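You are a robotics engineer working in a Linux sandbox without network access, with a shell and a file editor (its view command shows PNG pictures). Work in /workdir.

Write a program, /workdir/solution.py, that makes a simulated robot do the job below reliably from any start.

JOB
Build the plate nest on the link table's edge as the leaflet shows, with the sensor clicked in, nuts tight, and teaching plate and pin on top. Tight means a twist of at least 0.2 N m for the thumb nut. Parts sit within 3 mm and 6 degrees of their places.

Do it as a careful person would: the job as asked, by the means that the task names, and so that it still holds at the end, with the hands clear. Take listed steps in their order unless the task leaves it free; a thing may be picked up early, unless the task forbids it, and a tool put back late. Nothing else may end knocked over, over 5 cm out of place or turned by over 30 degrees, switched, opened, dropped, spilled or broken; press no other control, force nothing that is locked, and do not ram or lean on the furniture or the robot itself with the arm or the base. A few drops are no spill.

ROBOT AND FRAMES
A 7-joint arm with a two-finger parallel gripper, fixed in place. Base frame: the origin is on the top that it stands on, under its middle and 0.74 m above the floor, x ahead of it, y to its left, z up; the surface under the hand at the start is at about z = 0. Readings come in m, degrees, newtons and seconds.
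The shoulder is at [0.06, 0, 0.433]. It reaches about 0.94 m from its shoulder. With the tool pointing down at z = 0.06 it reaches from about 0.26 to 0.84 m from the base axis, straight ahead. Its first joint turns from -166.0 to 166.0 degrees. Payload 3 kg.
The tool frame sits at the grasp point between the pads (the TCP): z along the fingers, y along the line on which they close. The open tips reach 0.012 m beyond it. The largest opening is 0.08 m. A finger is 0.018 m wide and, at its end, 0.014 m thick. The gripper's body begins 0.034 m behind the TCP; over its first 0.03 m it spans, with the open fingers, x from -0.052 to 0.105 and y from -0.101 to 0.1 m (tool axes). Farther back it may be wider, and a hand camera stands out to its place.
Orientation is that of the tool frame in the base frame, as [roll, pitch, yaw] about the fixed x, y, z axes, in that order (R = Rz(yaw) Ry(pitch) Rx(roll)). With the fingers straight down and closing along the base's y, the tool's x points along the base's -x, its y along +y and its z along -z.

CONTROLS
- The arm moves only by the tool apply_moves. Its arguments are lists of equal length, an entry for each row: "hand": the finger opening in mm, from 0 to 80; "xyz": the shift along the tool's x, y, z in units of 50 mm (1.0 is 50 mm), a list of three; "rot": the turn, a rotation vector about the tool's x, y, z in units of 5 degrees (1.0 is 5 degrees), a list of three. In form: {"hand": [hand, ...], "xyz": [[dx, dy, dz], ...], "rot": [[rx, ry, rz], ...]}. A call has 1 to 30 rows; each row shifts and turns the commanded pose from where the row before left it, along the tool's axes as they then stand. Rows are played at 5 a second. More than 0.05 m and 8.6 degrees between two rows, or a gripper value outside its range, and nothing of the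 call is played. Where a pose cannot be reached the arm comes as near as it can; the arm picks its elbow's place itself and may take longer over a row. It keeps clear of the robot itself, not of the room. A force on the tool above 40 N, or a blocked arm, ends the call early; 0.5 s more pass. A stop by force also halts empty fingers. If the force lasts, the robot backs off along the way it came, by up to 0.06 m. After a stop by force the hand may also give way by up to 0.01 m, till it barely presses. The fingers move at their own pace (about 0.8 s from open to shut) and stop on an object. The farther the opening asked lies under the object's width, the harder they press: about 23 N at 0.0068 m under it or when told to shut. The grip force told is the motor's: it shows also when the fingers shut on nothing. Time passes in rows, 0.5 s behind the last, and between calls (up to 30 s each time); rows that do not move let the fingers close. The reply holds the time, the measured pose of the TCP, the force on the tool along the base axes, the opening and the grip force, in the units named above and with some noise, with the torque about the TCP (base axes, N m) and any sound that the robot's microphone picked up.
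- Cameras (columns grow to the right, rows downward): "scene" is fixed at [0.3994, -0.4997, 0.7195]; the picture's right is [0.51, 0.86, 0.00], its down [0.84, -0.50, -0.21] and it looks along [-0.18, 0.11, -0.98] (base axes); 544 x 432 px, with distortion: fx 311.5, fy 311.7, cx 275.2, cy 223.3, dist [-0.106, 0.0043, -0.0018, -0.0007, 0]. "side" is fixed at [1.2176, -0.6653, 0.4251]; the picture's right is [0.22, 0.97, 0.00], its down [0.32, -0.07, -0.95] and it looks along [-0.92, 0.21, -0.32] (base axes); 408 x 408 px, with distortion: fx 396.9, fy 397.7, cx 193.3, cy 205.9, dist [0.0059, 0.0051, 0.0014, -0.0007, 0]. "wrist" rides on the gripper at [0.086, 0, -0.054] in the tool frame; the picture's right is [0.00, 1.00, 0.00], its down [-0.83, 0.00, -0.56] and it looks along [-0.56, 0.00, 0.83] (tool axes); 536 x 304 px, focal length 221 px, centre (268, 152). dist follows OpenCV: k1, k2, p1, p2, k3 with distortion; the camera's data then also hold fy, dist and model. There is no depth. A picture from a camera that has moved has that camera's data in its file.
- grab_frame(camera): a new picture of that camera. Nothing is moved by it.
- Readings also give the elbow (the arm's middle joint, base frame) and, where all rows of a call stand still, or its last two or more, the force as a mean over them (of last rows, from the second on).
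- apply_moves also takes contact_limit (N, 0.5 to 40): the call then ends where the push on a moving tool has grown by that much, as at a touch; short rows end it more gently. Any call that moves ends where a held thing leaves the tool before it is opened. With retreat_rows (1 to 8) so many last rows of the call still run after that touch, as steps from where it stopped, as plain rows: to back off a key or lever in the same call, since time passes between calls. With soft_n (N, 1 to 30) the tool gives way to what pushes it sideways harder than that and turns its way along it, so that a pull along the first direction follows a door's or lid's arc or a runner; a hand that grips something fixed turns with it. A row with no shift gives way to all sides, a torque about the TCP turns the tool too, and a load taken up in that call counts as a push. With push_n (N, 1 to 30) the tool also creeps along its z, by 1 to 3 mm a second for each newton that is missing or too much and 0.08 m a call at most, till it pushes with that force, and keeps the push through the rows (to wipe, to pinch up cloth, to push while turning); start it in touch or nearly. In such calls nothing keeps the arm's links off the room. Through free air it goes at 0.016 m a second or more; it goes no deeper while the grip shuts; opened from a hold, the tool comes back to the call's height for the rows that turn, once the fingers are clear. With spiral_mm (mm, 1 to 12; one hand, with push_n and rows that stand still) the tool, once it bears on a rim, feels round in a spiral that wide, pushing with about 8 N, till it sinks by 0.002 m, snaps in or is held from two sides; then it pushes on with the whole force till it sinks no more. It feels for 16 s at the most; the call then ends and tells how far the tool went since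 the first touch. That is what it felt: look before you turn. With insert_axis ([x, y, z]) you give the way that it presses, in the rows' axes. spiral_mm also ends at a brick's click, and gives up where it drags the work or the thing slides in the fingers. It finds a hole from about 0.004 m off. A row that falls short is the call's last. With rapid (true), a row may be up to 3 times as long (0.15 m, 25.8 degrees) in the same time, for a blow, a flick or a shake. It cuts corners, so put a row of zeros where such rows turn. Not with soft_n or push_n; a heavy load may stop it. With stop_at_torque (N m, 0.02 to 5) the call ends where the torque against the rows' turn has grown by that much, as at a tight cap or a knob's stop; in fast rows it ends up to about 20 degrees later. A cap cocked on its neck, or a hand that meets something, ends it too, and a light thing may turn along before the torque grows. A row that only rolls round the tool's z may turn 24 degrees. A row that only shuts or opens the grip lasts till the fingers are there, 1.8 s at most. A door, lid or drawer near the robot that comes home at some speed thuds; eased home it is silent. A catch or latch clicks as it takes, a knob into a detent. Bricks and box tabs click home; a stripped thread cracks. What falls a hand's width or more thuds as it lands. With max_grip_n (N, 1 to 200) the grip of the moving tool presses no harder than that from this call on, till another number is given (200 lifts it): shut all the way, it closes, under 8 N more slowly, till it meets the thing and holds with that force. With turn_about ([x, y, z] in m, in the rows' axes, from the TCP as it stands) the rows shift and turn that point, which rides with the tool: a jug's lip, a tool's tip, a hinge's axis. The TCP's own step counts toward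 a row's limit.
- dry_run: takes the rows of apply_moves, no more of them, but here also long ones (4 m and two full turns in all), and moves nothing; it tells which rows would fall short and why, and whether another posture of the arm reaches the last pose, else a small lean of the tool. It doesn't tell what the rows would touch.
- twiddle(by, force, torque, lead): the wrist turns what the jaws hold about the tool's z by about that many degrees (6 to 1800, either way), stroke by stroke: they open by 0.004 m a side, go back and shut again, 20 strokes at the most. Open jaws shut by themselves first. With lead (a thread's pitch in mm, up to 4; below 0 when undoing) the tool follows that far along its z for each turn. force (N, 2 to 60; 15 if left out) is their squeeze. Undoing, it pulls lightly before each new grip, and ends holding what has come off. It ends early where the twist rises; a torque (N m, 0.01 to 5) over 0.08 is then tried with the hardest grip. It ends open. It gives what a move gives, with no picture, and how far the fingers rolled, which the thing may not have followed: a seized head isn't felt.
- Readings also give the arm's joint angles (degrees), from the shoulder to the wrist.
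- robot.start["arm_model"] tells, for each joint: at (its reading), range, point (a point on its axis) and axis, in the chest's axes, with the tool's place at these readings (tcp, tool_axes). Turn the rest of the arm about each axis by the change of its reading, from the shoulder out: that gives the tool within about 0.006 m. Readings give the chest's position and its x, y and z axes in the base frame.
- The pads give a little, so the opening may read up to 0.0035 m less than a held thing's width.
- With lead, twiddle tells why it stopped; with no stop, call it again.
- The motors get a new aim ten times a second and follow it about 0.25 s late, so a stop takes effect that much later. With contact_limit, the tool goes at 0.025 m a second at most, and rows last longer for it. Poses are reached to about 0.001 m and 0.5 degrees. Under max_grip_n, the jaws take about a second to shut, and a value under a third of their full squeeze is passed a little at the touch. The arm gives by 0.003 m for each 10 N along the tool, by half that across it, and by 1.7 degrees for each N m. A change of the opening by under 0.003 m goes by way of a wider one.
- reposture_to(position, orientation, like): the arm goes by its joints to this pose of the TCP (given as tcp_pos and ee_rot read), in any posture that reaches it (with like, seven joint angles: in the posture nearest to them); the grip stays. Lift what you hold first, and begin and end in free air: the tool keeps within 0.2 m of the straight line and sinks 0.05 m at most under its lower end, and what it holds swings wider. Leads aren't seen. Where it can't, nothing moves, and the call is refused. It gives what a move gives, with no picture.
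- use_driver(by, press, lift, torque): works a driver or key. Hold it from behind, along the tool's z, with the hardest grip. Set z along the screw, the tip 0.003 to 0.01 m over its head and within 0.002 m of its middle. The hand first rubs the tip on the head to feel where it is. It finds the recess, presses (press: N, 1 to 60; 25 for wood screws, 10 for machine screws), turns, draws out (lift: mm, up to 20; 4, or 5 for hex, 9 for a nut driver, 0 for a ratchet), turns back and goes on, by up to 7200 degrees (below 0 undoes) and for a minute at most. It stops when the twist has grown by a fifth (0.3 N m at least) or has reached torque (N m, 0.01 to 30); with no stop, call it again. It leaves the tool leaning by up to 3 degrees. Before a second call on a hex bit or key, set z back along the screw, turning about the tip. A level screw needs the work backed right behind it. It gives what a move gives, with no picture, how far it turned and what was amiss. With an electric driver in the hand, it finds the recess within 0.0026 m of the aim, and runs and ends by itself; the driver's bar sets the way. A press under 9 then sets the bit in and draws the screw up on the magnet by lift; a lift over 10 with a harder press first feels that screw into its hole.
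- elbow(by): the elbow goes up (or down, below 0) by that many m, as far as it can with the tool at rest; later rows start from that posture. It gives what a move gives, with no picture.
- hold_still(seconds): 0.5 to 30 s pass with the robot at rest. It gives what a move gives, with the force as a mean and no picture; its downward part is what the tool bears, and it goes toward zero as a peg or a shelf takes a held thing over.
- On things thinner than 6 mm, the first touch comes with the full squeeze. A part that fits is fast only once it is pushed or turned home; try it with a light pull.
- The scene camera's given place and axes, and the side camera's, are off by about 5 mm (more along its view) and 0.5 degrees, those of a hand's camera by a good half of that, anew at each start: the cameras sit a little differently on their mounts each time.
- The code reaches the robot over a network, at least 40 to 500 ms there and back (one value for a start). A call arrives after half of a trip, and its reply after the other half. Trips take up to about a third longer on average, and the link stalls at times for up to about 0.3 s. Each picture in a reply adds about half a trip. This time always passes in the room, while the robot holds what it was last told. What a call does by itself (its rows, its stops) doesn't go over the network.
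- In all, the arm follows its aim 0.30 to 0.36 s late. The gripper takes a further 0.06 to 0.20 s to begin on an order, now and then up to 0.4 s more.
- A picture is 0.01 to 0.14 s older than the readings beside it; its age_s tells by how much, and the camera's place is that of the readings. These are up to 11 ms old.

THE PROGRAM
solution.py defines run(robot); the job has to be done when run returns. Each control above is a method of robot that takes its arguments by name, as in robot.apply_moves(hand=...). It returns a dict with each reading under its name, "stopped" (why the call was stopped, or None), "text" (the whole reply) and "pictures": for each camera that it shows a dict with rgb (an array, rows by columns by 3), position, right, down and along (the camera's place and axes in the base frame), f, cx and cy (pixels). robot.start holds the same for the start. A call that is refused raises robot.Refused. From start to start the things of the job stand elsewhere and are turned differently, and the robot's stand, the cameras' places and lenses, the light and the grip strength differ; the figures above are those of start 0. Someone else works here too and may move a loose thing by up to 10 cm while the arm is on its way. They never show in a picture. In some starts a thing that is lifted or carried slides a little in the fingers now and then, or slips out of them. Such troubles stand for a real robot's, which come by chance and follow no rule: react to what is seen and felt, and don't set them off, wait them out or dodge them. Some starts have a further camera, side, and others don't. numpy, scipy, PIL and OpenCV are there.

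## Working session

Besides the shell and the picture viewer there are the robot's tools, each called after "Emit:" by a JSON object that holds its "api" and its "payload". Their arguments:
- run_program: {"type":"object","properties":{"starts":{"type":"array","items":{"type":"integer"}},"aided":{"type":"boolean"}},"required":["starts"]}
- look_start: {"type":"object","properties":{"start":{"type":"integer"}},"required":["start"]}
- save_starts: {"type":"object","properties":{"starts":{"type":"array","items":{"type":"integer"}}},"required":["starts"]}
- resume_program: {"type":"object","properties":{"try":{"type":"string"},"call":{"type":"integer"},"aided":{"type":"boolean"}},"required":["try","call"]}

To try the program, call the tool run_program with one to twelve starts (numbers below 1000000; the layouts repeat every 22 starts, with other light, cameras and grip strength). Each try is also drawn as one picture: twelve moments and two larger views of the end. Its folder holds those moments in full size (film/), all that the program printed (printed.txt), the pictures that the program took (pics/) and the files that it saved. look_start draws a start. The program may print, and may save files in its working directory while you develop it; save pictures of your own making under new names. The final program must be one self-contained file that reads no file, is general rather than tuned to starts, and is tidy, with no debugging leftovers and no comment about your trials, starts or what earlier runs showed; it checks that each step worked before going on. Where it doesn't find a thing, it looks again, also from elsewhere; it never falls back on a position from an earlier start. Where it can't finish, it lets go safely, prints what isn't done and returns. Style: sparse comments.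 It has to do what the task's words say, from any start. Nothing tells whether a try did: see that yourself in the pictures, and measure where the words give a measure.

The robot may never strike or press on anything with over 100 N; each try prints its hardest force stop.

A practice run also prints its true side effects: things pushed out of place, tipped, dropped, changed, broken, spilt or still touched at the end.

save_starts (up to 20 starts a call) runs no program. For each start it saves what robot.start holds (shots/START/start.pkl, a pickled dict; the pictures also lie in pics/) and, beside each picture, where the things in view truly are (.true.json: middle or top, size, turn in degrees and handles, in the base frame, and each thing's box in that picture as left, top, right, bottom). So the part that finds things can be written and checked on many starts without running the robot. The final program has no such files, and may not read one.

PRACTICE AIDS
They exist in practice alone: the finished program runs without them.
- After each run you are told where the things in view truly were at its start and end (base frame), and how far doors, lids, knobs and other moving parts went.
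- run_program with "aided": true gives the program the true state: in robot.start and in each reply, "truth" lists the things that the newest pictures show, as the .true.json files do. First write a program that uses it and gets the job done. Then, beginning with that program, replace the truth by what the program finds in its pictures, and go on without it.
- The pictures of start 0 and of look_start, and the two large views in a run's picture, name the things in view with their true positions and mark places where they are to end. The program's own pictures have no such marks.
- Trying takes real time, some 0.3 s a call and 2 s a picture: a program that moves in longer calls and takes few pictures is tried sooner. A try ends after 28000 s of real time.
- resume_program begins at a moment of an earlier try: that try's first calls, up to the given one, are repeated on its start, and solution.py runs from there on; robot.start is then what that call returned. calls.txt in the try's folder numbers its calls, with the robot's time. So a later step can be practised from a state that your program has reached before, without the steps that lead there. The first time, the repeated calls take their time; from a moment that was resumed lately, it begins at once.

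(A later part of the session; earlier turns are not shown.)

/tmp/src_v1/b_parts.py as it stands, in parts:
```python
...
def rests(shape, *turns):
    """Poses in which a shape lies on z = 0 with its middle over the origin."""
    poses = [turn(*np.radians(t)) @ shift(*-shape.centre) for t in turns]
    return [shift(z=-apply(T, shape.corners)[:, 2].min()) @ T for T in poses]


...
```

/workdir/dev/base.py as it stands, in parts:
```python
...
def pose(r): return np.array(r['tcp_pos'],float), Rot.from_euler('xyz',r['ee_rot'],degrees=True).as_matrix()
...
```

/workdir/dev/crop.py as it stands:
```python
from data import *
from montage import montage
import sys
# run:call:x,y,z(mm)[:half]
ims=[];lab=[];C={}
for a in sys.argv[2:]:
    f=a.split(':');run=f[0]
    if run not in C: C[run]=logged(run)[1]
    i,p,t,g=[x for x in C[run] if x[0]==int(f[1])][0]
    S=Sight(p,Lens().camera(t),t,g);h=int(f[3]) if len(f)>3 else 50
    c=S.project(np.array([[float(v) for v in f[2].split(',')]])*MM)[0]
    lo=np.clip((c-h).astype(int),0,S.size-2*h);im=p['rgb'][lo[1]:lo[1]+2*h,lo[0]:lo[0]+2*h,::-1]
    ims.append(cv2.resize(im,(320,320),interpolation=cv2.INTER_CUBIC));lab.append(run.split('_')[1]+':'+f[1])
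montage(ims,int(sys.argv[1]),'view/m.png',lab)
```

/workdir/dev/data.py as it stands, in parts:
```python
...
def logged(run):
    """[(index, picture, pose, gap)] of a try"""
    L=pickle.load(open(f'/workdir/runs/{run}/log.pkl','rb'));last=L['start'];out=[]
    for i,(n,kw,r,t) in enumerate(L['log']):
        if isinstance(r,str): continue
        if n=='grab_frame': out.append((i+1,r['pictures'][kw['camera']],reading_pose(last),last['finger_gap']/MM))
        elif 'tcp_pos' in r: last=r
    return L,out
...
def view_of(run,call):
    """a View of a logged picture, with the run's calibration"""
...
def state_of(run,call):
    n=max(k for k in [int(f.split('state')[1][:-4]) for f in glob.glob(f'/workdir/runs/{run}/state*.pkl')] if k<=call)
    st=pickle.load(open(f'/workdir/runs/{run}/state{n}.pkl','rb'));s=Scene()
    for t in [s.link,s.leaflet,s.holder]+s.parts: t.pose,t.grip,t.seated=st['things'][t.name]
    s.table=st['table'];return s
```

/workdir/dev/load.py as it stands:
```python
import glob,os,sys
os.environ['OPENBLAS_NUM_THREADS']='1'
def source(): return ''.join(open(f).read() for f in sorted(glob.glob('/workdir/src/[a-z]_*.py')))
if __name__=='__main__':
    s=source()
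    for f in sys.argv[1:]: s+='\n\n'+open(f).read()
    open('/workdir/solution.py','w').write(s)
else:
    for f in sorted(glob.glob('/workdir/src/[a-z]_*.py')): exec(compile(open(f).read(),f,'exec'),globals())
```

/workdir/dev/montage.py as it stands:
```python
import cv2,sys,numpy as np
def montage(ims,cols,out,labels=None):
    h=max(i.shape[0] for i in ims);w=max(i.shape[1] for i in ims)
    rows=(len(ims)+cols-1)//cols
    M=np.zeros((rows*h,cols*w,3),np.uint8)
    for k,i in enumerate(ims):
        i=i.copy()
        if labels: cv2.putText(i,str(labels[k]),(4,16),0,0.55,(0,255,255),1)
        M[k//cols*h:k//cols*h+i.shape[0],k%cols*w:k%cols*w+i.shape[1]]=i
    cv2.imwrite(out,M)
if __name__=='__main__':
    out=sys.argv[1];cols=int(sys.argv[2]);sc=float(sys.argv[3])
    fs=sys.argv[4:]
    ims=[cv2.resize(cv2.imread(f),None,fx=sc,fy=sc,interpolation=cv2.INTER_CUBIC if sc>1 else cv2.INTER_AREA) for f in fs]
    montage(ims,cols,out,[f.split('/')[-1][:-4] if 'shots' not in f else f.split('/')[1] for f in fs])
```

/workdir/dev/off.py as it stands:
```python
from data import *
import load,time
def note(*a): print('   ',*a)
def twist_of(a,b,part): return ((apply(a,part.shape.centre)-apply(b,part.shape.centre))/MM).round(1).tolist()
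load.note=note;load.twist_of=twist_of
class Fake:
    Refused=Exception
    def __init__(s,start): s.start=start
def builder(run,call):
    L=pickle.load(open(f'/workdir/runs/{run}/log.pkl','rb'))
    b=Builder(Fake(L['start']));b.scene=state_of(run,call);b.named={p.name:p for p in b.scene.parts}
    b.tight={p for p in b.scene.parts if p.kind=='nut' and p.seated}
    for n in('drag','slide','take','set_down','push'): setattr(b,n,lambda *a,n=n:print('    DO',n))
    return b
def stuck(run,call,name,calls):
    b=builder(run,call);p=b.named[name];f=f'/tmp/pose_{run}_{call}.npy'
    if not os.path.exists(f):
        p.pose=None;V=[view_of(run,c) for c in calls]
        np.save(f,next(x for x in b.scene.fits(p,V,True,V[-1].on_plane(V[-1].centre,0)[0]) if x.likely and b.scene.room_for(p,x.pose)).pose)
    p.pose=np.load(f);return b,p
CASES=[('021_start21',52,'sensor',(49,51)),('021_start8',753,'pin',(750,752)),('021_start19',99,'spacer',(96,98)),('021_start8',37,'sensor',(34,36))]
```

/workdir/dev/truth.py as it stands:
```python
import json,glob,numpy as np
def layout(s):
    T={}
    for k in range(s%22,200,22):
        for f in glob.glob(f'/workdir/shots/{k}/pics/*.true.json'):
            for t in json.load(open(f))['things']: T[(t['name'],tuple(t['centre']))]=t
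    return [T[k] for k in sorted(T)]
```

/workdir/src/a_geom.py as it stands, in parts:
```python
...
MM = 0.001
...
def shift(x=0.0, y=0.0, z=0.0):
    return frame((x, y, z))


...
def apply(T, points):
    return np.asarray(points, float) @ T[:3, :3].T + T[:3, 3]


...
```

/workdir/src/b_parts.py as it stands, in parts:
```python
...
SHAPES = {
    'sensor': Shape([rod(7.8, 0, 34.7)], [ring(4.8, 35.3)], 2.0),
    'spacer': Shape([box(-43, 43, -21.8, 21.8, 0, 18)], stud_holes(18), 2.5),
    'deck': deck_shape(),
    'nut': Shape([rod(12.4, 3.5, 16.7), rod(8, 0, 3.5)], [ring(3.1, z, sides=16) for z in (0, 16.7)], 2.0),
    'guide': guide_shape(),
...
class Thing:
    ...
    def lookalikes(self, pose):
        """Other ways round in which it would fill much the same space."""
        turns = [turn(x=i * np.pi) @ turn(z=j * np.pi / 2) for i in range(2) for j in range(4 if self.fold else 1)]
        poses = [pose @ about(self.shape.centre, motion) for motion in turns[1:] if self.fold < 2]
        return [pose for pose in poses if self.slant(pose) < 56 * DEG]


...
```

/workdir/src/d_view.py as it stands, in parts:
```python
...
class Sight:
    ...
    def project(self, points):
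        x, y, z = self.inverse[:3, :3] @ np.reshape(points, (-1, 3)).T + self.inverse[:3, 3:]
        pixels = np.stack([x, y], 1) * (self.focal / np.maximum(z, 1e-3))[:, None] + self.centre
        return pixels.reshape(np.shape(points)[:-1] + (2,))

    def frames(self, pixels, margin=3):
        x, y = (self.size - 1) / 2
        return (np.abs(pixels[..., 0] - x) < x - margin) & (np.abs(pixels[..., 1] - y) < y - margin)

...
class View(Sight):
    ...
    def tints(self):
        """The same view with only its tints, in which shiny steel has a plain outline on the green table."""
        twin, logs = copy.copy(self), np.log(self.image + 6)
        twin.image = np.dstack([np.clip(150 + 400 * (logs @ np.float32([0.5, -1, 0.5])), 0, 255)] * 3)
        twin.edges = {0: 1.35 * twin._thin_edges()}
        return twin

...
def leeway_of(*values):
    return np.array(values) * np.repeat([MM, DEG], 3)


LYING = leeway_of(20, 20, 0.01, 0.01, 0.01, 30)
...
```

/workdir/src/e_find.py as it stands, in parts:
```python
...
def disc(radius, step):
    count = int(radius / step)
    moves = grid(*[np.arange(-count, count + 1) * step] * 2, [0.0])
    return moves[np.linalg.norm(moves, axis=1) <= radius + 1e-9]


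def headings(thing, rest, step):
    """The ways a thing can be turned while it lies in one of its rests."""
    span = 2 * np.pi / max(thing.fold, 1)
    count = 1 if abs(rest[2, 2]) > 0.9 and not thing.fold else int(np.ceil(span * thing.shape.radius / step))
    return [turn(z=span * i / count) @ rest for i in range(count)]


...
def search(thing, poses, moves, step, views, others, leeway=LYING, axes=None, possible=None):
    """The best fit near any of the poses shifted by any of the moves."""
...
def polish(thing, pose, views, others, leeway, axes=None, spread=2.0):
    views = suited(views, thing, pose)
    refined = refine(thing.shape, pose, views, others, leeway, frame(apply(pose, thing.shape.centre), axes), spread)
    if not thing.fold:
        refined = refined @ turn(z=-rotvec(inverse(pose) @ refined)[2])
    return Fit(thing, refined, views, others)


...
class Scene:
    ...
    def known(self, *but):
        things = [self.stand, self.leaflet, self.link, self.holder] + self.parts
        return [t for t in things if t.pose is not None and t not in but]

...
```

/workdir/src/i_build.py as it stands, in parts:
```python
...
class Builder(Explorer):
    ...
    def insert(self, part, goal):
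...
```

```bash
cd /workdir; grep -v "turn " runs/024_start101/notes.txt | grep -i "pin\|TROUBLE\|GONE\|STOP repo" | cut -c1-170 | grep -v "pin None$" | head -60; echo; grep -v "turn " runs/024_start107/notes.txt | grep -i "pin\|TROUBLE\|GONE\|STOP repo\|40 N\|pushed" | cut -c1-170 | grep -v "pin None$" | head -70
```

```text
[22] pin e0.58 c0.68 px402 at [ 372.3 -315.3    0. ] up1.00
[223] TROUBLE the red guide is not where it was
[237] STOP reposture_to the held thing left the tool; the commanded pose is now the measured one
[237] TROUBLE the arm was stopped on its way
[300] TROUBLE the second black guide has left the fingers
[307] OUT pin 6.8 (False, (37, -6, 0), 0.0) None
[310] hover pin e0.11 c0.20 px84 at [ 372.3 -315.4    0. ] up1.00 1 [0.7 0.4 0. ]
[310] TROUBLE the pin is not where it was
[310] pin e0.36 c0.78 px82 at [ 336.3 -238.1    7.9] up-0.00
[313] pin e0.29 c0.80 px114 at [ 312.3 -281.8    7.9] up0.00
[315] pin e0.45 c0.63 px34 at [ 238.3 -290.3   61.2] up0.48
[317] pin e0.22 c0.80 px138 at [ 259.3 -288.    52.8] up-0.00
[321] pin e0.15 c0.85 px577 at [ 377.2 -327.     7.9] up0.00
[323] pin e0.20 c0.84 px727 at [ 377.  -326.4    7.9] up0.00
[327] pin e0.21 c0.82 px697 at [ 376.4 -326.7    7.9] up0.00
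[327] OUT pin inf None None
[327] OUT pin inf None None
[343] TROUBLE the second black guide is not where it was
[386] TROUBLE the plate could not be got at
[408] PLAN pin inf None
[408] OUT pin 8.6 (True, (38, 0, 0), 0.0) None
[413] hover pin e0.13 c0.80 px186 at [ 376.9 -326.9    7.9] up0.00 2 [ 0.6 -0.3 -0. ]
[413] TROUBLE the pin is not where it was
[413] pin e0.29 c0.77 px36 at [ 531.2 -296.8    7.9] up0.00
[417] pin e0.31 c0.79 px45 at [ 337.  -241.2    5.9] up0.56
[419] pin e0.36 c0.86 px62 at [ 350.3 -394.8   87.7] up0.00
[421] pin e0.37 c0.90 px137 at [ 315.6 -274.8   12.5] up-0.22
[425] pin e0.20 c0.85 px241 at [ 313.8 -278.3    7.9] up-0.00
[430] pin e0.30 c0.89 px207 at [ 315.3 -257.9    1.6] up0.78
[432] pin e0.51 c0.76 px91 at [ 322.4 -390.3   17. ] up0.02
[434] pin e0.31 c0.62 px34 at [ 232.4 -287.4   52.8] up0.00
[438] pin e0.20 c0.68 px239 at [ 142.2 -265.4    7.9] up0.00
[440] pin e0.22 c0.81 px82 at [120.7  19.8   7.9] up0.00
[440] pin e0.18 c0.91 px188 at [125.7  -2.7   7.9] up0.00
[440] pin e0.15 c0.73 px749 at [ 331.3 -280.1   84.7] up0.25
[444] pin e0.14 c0.74 px746 at [ 331.  -280.4   83.8] up0.29
[446] pin e0.17 c0.71 px758 at [ 328.2 -281.2   82.2] up0.36
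[448] pin e0.14 c0.42 px187 at [435.2 -32.7  18.6] up1.00
[450] pin e0.17 c0.71 px758 at [ 328.2 -281.2   82.2] up0.36
[450] PLAN pin inf None
[450] OUT pin inf None None
[450] PLAN pin inf None
[450] OUT pin inf None None
[450] NUDGE pin None None
[450] TROUBLE the pin cannot be reached
[450] pin e0.17 c0.71 px758 at [ 328.2 -281.2   82.2] up0.36
[452] pin e0.17 c0.71 px758 at [ 328.2 -281.2   82.2] up0.36
[454] pin e0.17 c0.71 px758 at [ 328.2 -281.2   82.2] up0.36
[454] PLAN pin inf None
[454] OUT pin inf None None
[454] NUDGE pin None None
[454] TROUBLE the pin cannot be reached
[454] pin e0.17 c0.71 px758 at [ 328.2 -281.2   82.2] up0.36
[456] pin e0.19 c0.80 px109 at [ 287.2 -410.2   52.8] up0.00
[458] pin e0.14 c0.71 px472 at [ 336.2 -238.8    7.9] up0.00
[460] pin e0.20 c0.92 px233 at [ 313.1 -273.6    7.9] up0.00
[463] pin e0.15 c0.44 px304 at [438.   -7.2   0. ] up1.00
[465] pin e0.19 c0.93 px229 at [ 312.3 -272.7    7.9] up0.00
[467] pin e0.17 c0.69 px443 at [ 382.8 -363.4    7.9] up0.00
[469] pin e0.17 c0.69 px443 at [ 382.8 -363.4    7.9] up0.00

[15] pin e0.45 c0.79 px414 at [ 475.3 -271.2    0. ] up1.00
[277] TROUBLE the plate could not be got at
[297] PLAN pin 0.6 ((0, 0, 0), 0.0)
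[301] hover pin e0.22 c0.35 px137 at [ 475.7 -270.3    0. ] up1.00 1 [-0.7  1.  -0. ]
[303] at pin e0.48 c0.53 px408 at [ 4.758e+02 -2.704e+02 -2.000e-01] up1.00 [ 0.2 -0.2 -0.3] arm [ 1.2  2.1 -0.5]
[308] TROUBLE the pin has left the fingers
[311] seat pin e0.02 c0.00 px82 at [ 350.1 -399.9  111.8] up1.00 [0.  0.1 0. ] 0.0 proud e0.07 [ 0.3  0.2 10.6]
[311] pin e0.37 c0.73 px137 at [ 349.3 -346.2   90.4] up0.21
[313] pin e0.27 c0.72 px60 at [ 380.2 -324.6    7.9] up0.00
[315] pin e0.22 c0.87 px108 at [ 391.  -364.     7.9] up0.00
[317] pin e0.34 c0.80 px80 at [ 373.9 -344.9    7.9] up0.00
[321] pin e0.17 c0.90 px288 at [ 253.4 -409.9   52.8] up-0.00
[323] pin e0.17 c0.89 px471 at [ 426.9 -331.4    7.9] up-0.00
[325] pin e0.33 c0.89 px68 at [ 354.4 -481.4   24.8] up-0.27
[327] pin e0.22 c0.83 px343 at [ 368.7 -327.4    7.9] up-0.00
[329] pin e0.15 c0.88 px563 at [ 426.  -331.1    7.9] up-0.00
[331] pin e0.19 c0.80 px444 at [ 395.6 -369.6    7.9] up0.00
[333] pin e0.17 c0.88 px581 at [ 425.6 -332.3    7.9] up-0.00
[335] pin e0.19 c0.87 px626 at [ 426.6 -331.7    7.9] up-0.00
[335] PLAN pin inf None
[335] OUT pin inf None None
[335] PLAN pin inf None
[335] OUT pin inf None None
[335] NUDGE pin None (44, array([0.00681818, 0.06136364, 0.        ]))
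[339] hover pin e0.24 c0.90 px524 at [ 426.5 -331.8    7.9] up-0.00 3 [-0.1 -0.1 -0. ]
[342] pushed [ 7.1 61.5 -0.3] [ 7. 61.  0.]
[346] pin e0.43 c0.52 px28 at [ 345.3 -334.6   52.8] up-0.00
[348] pin e0.25 c0.74 px76 at [ 331.1 -335.3   52.8] up-0.00
[350] pin e0.19 c0.86 px322 at [ 390.1 -332.9    7.9] up-0.00
[352] pin e0.39 c0.58 px27 at [ 394.1 -339.8   52.8] up0.00
[356] pin e0.19 c0.88 px53 at [ 386.3 -356.8    7.9] up-0.00
[358] pin e0.23 c0.81 px150 at [ 341.  -335.6   52.8] up0.00
[360] pin e0.19 c0.84 px218 at [ 294.  -335.3   52.8] up-0.00
[362] pin e0.39 c0.79 px57 at [ 368.5 -374.1   11.6] up0.50
[366] pin e0.23 c0.89 px193 at [ 363.4 -466.6    7.9] up-0.00
[369] pin e0.21 c0.85 px121 at [ 366.1 -326.3    7.9] up0.00
[371] pin e0.21 c0.85 px121 at [ 366.1 -326.3    7.9] up0.00
[373] pin e0.21 c0.85 px121 at [ 366.1 -326.3    7.9] up0.00
[373] PLAN pin inf None
[373] OUT pin inf None None
[373] NUDGE pin None None
[373] TROUBLE the pin cannot be reached
[373] pin e0.21 c0.85 px121 at [ 366.1 -326.3    7.9] up0.00
[375] pin e0.21 c0.85 px121 at [ 366.1 -326.3    7.9] up0.00
[377] pin e0.21 c0.85 px121 at [ 366.1 -326.3    7.9] up0.00
[377] PLAN pin inf None
[377] OUT pin inf None None
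[377] NUDGE pin None None
[377] TROUBLE the pin cannot be reached
[377] pin e0.21 c0.85 px121 at [ 366.1 -326.3    7.9] up0.00
[379] pin e0.21 c0.85 px121 at [ 366.1 -326.3    7.9] up0.00
[381] pin e0.21 c0.85 px121 at [ 366.1 -326.3    7.9] up0.00
[381] PLAN pin inf None
[381] OUT pin inf None None
[381] NUDGE pin None None
[381] TROUBLE the pin cannot be reached
[381] pin e0.19 c0.83 px202 at [ 342.5 -335.5   52.8] up0.00
[383] pin e0.22 c0.81 px199 at [ 337.9 -337.7   52.8] up0.00
[385] pin e0.18 c0.78 px642 at [ 417.6 -294.2    7.9] up-0.00
[387] pin e0.57 c0.86 px82 at [ 350.7 -337.9   53.7] up0.27
[389] pin e0.57 c0.86 px82 at [ 350.7 -337.9   53.7] up0.27
[391] pin e0.21 c0.92 px149 at [ 399.6 -341.8    7.9] up0.00
[393] pin e0.21 c0.92 px149 at [ 399.6 -341.8    7.9] up0.00
[395] pin e0.22 c0.81 px654 at [ 417.5 -294.4    7.9] up-0.00
[399] pin e0.46 c0.66 px34 at [ 397.9 -348.2   19.8] up0.08
[402] pin e0.19 c0.80 px643 at [ 417.5 -294.5    7.9] up-0.00
[404] pin e0.19 c0.80 px643 at [ 417.5 -294.5    7.9] up-0.00
[406] pin e0.19 c0.84 px640 at [ 417.4 -294.5    7.9] up0.00
[406] PLAN pin inf None
[406] OUT pin inf None None
```

```bash
cd /workdir; cat > dev/show.py <<'E'
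from data import *
from montage import montage
import sys
run=sys.argv[2];L,P=logged(run);P={i:p for i,p,t,g in P}
calls=[int(c) for c in sys.argv[3:]]
montage([np.ascontiguousarray(P[c]['rgb'][...,::-1]) for c in calls],int(sys.argv[1]),'view/m.png',[str(c) for c in calls])
E
python3 - <<'E'
import sys;sys.path.insert(0,'dev')
from data import *
for r in ('024_start107','024_start101'):
    L,P=logged(r);print(r,[i for i,p,t,g in P if i>295][:70])
E
python3 dev/show.py 3 024_start107 303 311 313 315 317 321 323 327 329 331 333 335
```

```text
024_start107 [297, 301, 303, 308, 311, 313, 315, 317, 319, 321, 323, 325, 327, 329, 331, 333, 335, 339, 346, 348, 350, 352, 354, 356, 358, 360, 362, 364, 366, 369, 371, 373, 375, 377, 379, 381, 383, 385, 387, 389, 391, 393, 395, 397, 399, 402, 404, 406, 408, 410, 412, 414, 416, 418, 421, 423, 425, 427, 429, 431, 433, 435, 437, 439, 441, 443, 445, 447, 449, 453]
024_start101 [296, 300, 303, 305, 307, 310, 313, 315, 317, 319, 321, 323, 327, 331, 338, 340, 343, 346, 350, 352, 359, 361, 366, 369, 371, 376, 381, 385, 391, 394, 396, 403, 408, 413, 417, 419, 421, 423, 425, 430, 432, 434, 436, 438, 440, 442, 444, 446, 448, 450, 452, 454, 456, 458, 460, 463, 465, 467, 469, 471, 473, 475, 477, 479, 481, 483, 485, 487, 489, 493]
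```

View /workdir/view/m.png

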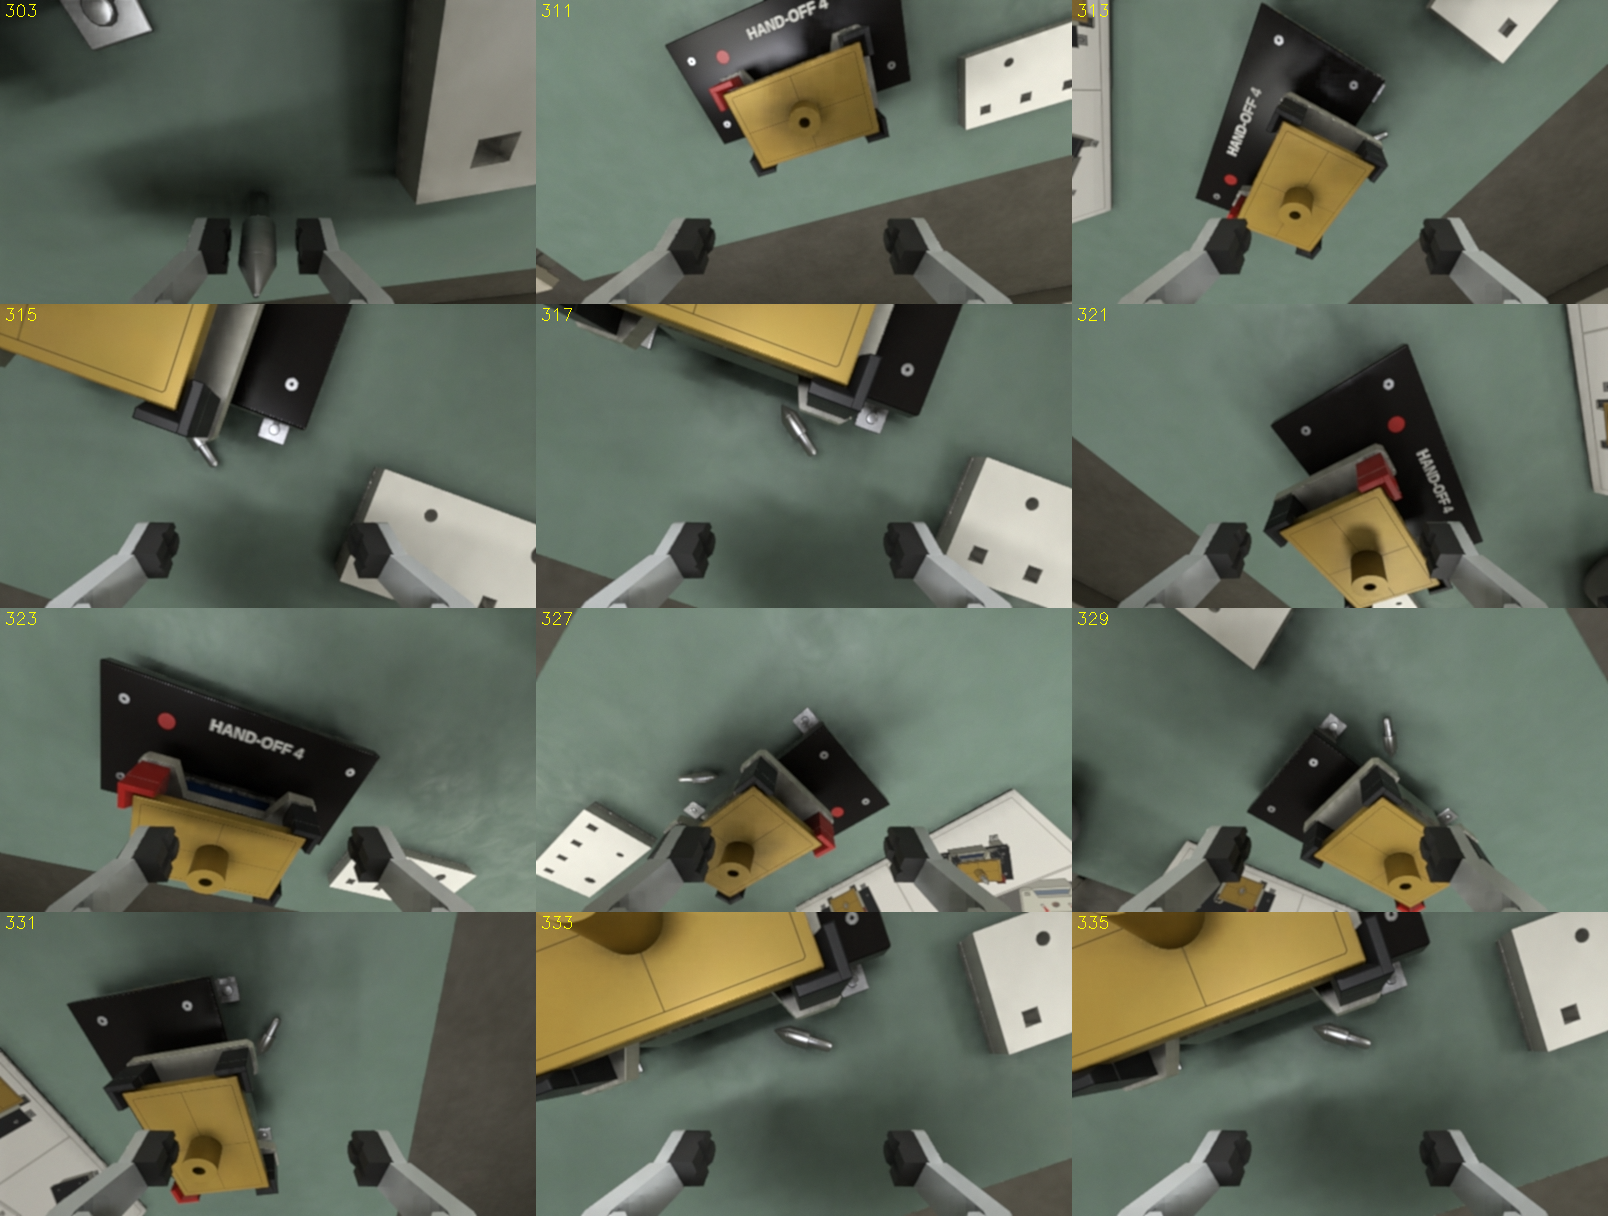

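```bash
cd /workdir; cat > dev/t26.py <<'E'
from off import *
import sys
run=sys.argv[1];x,y,R=[float(v)*MM for v in sys.argv[2].split(',')]
s=state_of(run,int(sys.argv[3]));p=s.parts[-1];p.pose=None
L=pickle.load(open(f'/workdir/runs/{run}/log.pkl','rb'))['log']
for c in map(int,sys.argv[3:]):
    v=view_of(run,c);o=s.known(p)
    if not v.frames(v.project(np.array([[x,y,0.]])))[0]: continue
    poses=[shift(x,y,0)@q for q in headings(p,p.rests[1],4*MM)]
    f=search(p,poses,disc(R,2*MM),2*MM,[v],o)
    t=[r for n,kw,r,_ in L[:c] if not isinstance(r,str) and 'time' in r][-1]['time']
    print(c,round(t),f,(apply(f.pose,p.shape.centre)/MM).round(1),round(np.degrees(np.arctan2(f.pose[1,2],f.pose[0,2]))))
E
python3 dev/t26.py 024_start107 415,-345,30 313 315 317 319 325 327 329 331 333 335 339 346 348 350 352 354 356 358 360 362 364 366 369 385 395 402 404 406;python3 dev/show.py 3 024_start101 300 303 305 307 310 313 321 323 327 331 408 413
```

```text
313 788 e0.25 c0.77 px29 at [ 422.7 -342.5    7.9] up-0.00 [ 400.5 -353.2    7.9] -154
315 807 e0.24 c0.89 px67 at [ 392.2 -366.2    7.9] up-0.00 [ 409.2 -348.3    7.9] 46
317 827 e0.10 c0.86 px43 at [ 383.6 -373.2    7.9] up0.00 [ 386.2 -348.7    7.9] 84
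319 859 e0.27 c0.82 px120 at [ 425.4 -330.6    7.9] up-0.00 [ 411.3 -350.8    7.9] -125
325 925 e0.17 c0.79 px142 at [ 426.6 -331.2    7.9] up-0.00 [ 411.5 -350.7    7.9] -128
327 959 e0.37 c0.85 px99 at [ 424.7 -330.4    7.9] up-0.00 [ 411.  -350.9    7.9] -124
329 993 e0.20 c0.83 px140 at [ 426.6 -330.7    7.9] up-0.00 [ 411.9 -350.6    7.9] -127
331 1026 e0.24 c0.70 px115 at [ 400.2 -364.9    7.9] up-0.00 [ 412.9 -343.7    7.9] 59
333 1058 e0.10 c0.65 px37 at [ 382.2 -362.2    7.9] up-0.00 [ 387.  -338.     7.9] 79
335 1090 e0.10 c0.84 px49 at [ 385.8 -369.5    7.9] up0.00 [ 384.  -344.9    7.9] 94
339 1125 e0.28 c0.90 px187 at [ 425.8 -332.6    7.9] up-0.00 [ 411.3 -352.6    7.9] -126
346 1141 e0.21 c0.43 px30 at [ 386.  -377.5    7.9] up-0.00 [ 385.7 -352.8    7.9] 91
348 1154 e0.24 c0.71 px28 at [ 412.4 -359.8    7.9] up0.00 [ 388.  -356.     7.9] 171
350 1173 e0.18 c0.67 px37 at [ 409.2 -303.7    7.9] up-0.00 [ 402.5 -327.4    7.9] -106
352 1199 e0.33 c0.61 px21 at [ 435.8 -348.7    7.9] up0.00 [ 411.1 -348.4    7.9] 179
354 1226 e0.15 c0.80 px102 at [ 384.7 -346.4    7.9] up-0.00 [ 396.6 -324.8    7.9] 61
358 1256 e0.14 c0.81 px125 at [ 403.3 -312.3    7.9] up0.00 [ 389.2 -332.6    7.9] -125
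360 1286 e0.34 c0.68 px29 at [ 369.8 -356.2    7.9] up0.00 [ 394.4 -355.3    7.9] 2
362 1318 e0.30 c0.22 px15 at [ 447.8 -351.     7.9] up0.00 [ 423.1 -352.8    7.9] -176
364 1348 e0.22 c0.88 px83 at [ 402.7 -310.9    7.9] up-0.00 [ 388.6 -331.2    7.9] -125
369 1381 e0.16 c0.88 px96 at [ 412.3 -296.6    7.9] up-0.00 [ 402.4 -319.2    7.9] -114
385 1627 e0.16 c0.79 px32 at [ 408.1 -309.2    7.9] up-0.00 [ 402.5 -333.2    7.9] -103
395 1790 e0.17 c0.53 px37 at [ 367.  -353.2    7.9] up0.00 [ 390.3 -361.2    7.9] -19
402 1862 e0.26 c0.87 px95 at [ 403.4 -308.5    7.9] up-0.00 [ 391.4 -330.1    7.9] -119
404 1893 e0.20 c0.82 px139 at [ 405.8 -305.5    7.9] up0.00 [ 391.9 -326.     7.9] -124
406 1927 e0.12 c0.41 px23 at [ 390.4 -372.7    7.9] up0.00 [ 390.5 -348.     7.9] 90
```

View /workdir/view/m.png

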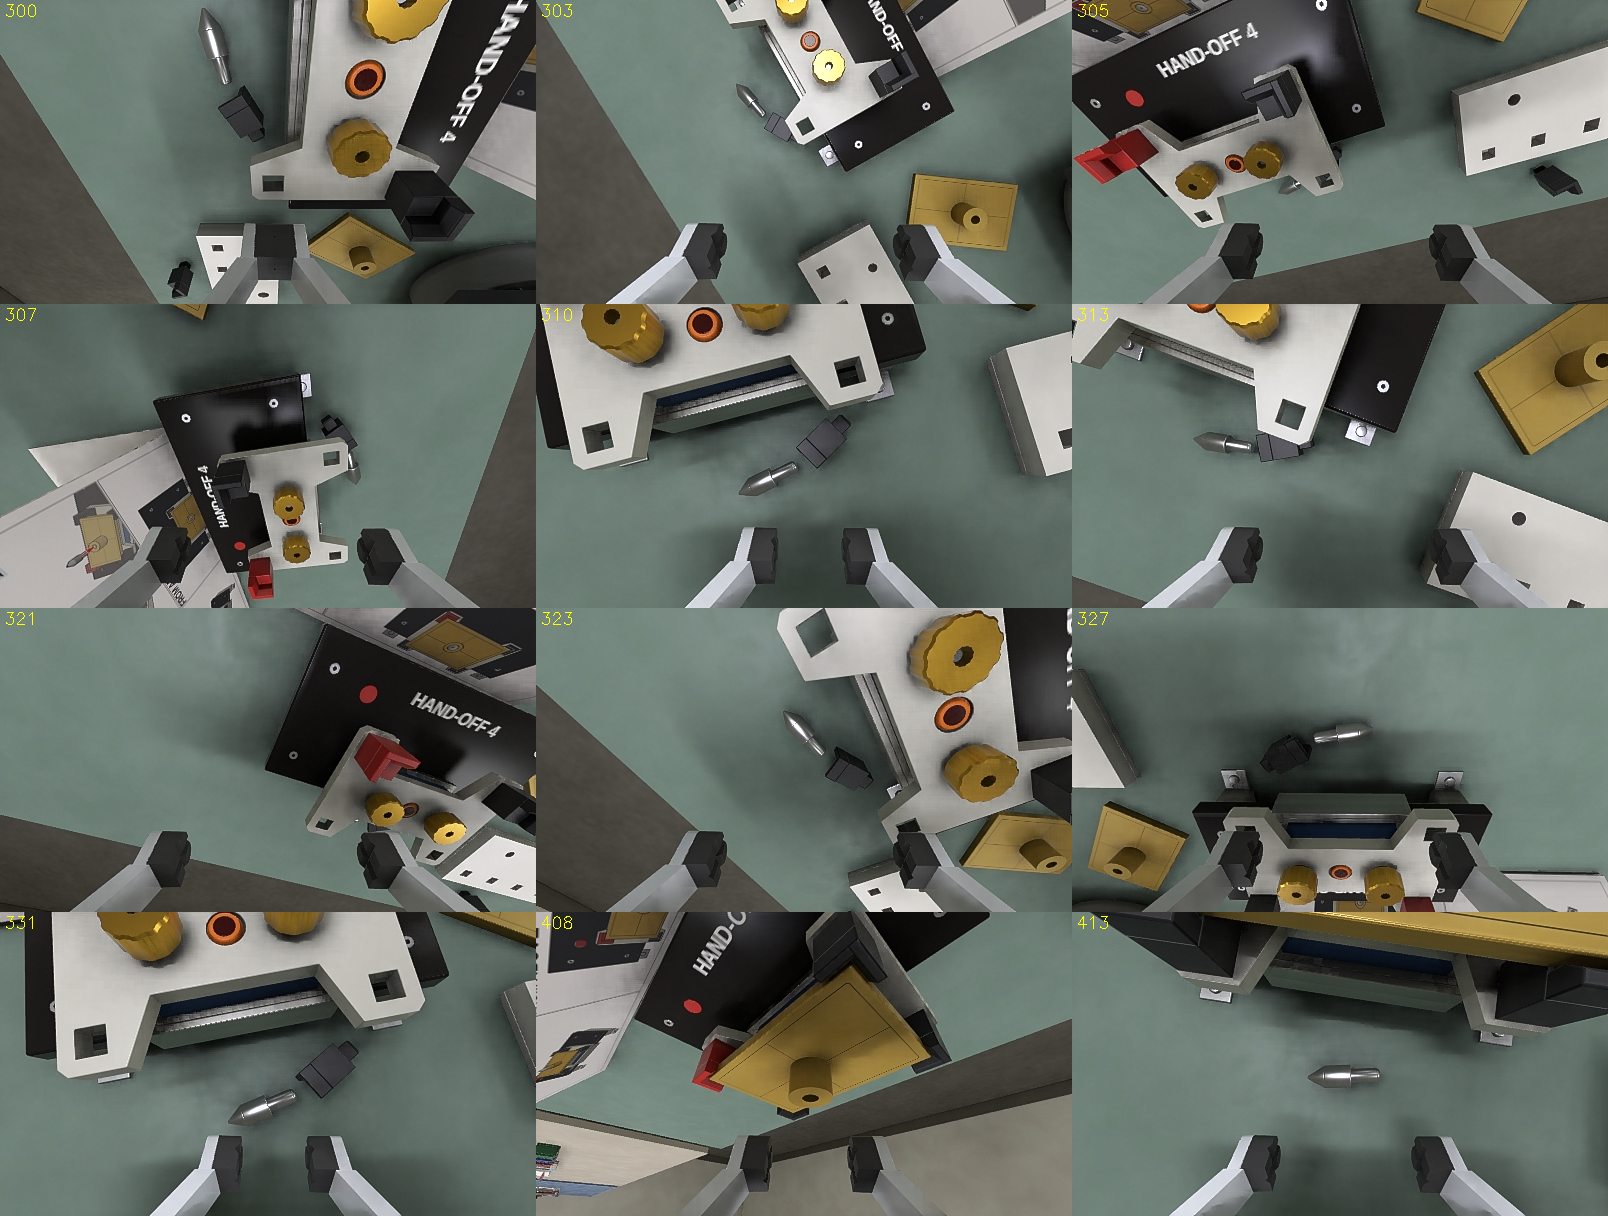

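```bash
cd /workdir; cat > dev/t27.py <<'E'
from off import *
from montage import montage
ims=[]
for run,c,pt in (('024_start101',413,(377,-350)),('024_start101',323,(377,-350)),('024_start107',333,(411,-351)),('024_start107',329,(411,-351)),('021_start8',750,None)):
    v=view_of(run,c)
    if pt is None: pt=apply(np.load('/tmp/pose_021_start8_753.npy'),SHAPES['pin'].centre)[:2]/MM
    q=v.project(np.array([[pt[0]*MM,pt[1]*MM,.008]]))[0].astype(int);h=50
    q=np.clip(q,h,v.size-h)
    cut=lambda a:cv2.resize(np.ascontiguousarray(np.clip(a if a.ndim==3 else np.dstack([a]*3),0,255).astype(np.uint8)[q[1]-h:q[1]+h,q[0]-h:q[0]+h,::-1]),(260,260),interpolation=cv2.INTER_NEAREST)
    ims+=[cut(v.image),cut(v.tints.image),cut(255*np.linalg.norm(v.tints.edges[0],axis=2)),cut(255*np.linalg.norm(v.edges[0],axis=2)),cut(255*v.colours['steel']),cut(255*v.colours['table'])]
montage(ims,6,'view/m.png',['']*len(ims))
E
python3 dev/t27.py
```

```text
(no output)
```

View /workdir/view/m.png

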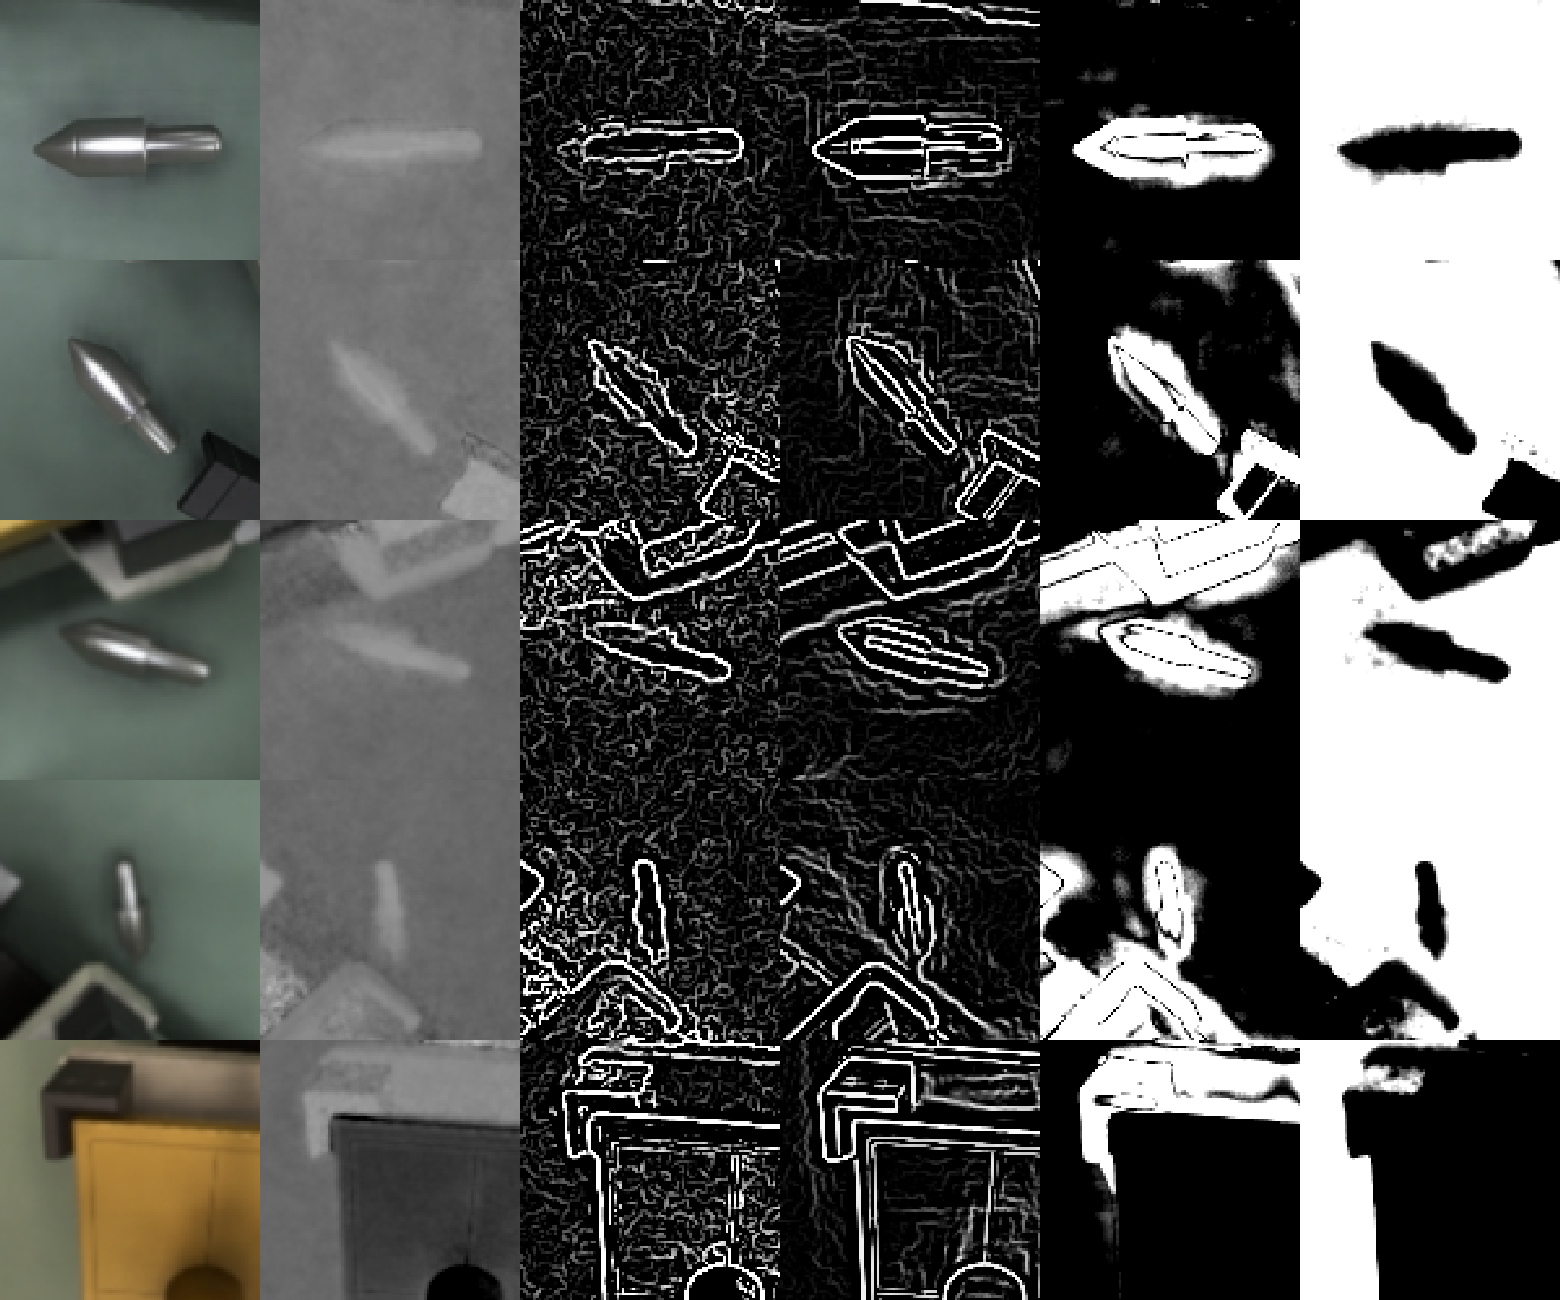

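```bash
cd /workdir; r=024_start100; python3 dev/crop.py 4 $r:299:625,-55,10:40 $r:303:625,-55,10:50 $r:305:625,-55,10:70 $r:319:695,55,10:40 $r:323:695,55,10:50 $r:325:695,55,10:70 $r:332:550,1,120:70 $r:337:550,1,95:50; cat > dev/t28.py <<'E'
from off import *
run='024_start100'
for calls,st in (((297,299),299),((299,303),299),((305,),299),((319,),319),((323,),319),((325,),319),((319,323,325),319),((337,),337)):
    s=state_of(run,st);p=s.parts[7];V=[view_of(run,c) for c in calls];o=s.known(p)
    lee=LYING if st<337 else leeway_of(1,1,3,2,2,2)
    f=polish(p,p.pose,V,o,lee)
    print(calls,f'{f.score:.2f}',[f'{polish(p,q,V,o,lee,spread=3).score:.2f}' for q in p.lookalikes(f.pose)])
E
python3 dev/t28.py
```

```text
(297, 299) 0.65 ['0.57', '0.57', '0.65', '0.43', '0.42', '0.41', '0.43']
(299, 303) 0.68 ['0.60', '0.56', '0.67', '0.42', '0.40', '0.39', '0.41']
(305,) 0.70 ['0.63', '0.65', '0.75', '0.44', '0.39', '0.39', '0.44']
(319,) 0.72 ['0.54', '0.57', '0.72', '0.49', '0.43', '0.46', '0.49']
(323,) 0.82 ['0.60', '0.65', '0.82', '0.61', '0.53', '0.50', '0.61']
(325,) 0.73 ['0.68', '0.68', '0.72', '0.40', '0.43', '0.45', '0.41']
(319, 323, 325) 0.72 ['0.62', '0.61', '0.72', '0.57', '0.37', '0.38', '0.57']
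(337,) 0.87 ['0.61', '0.60', '0.90', '0.54', '0.64', '0.64', '0.55']
```

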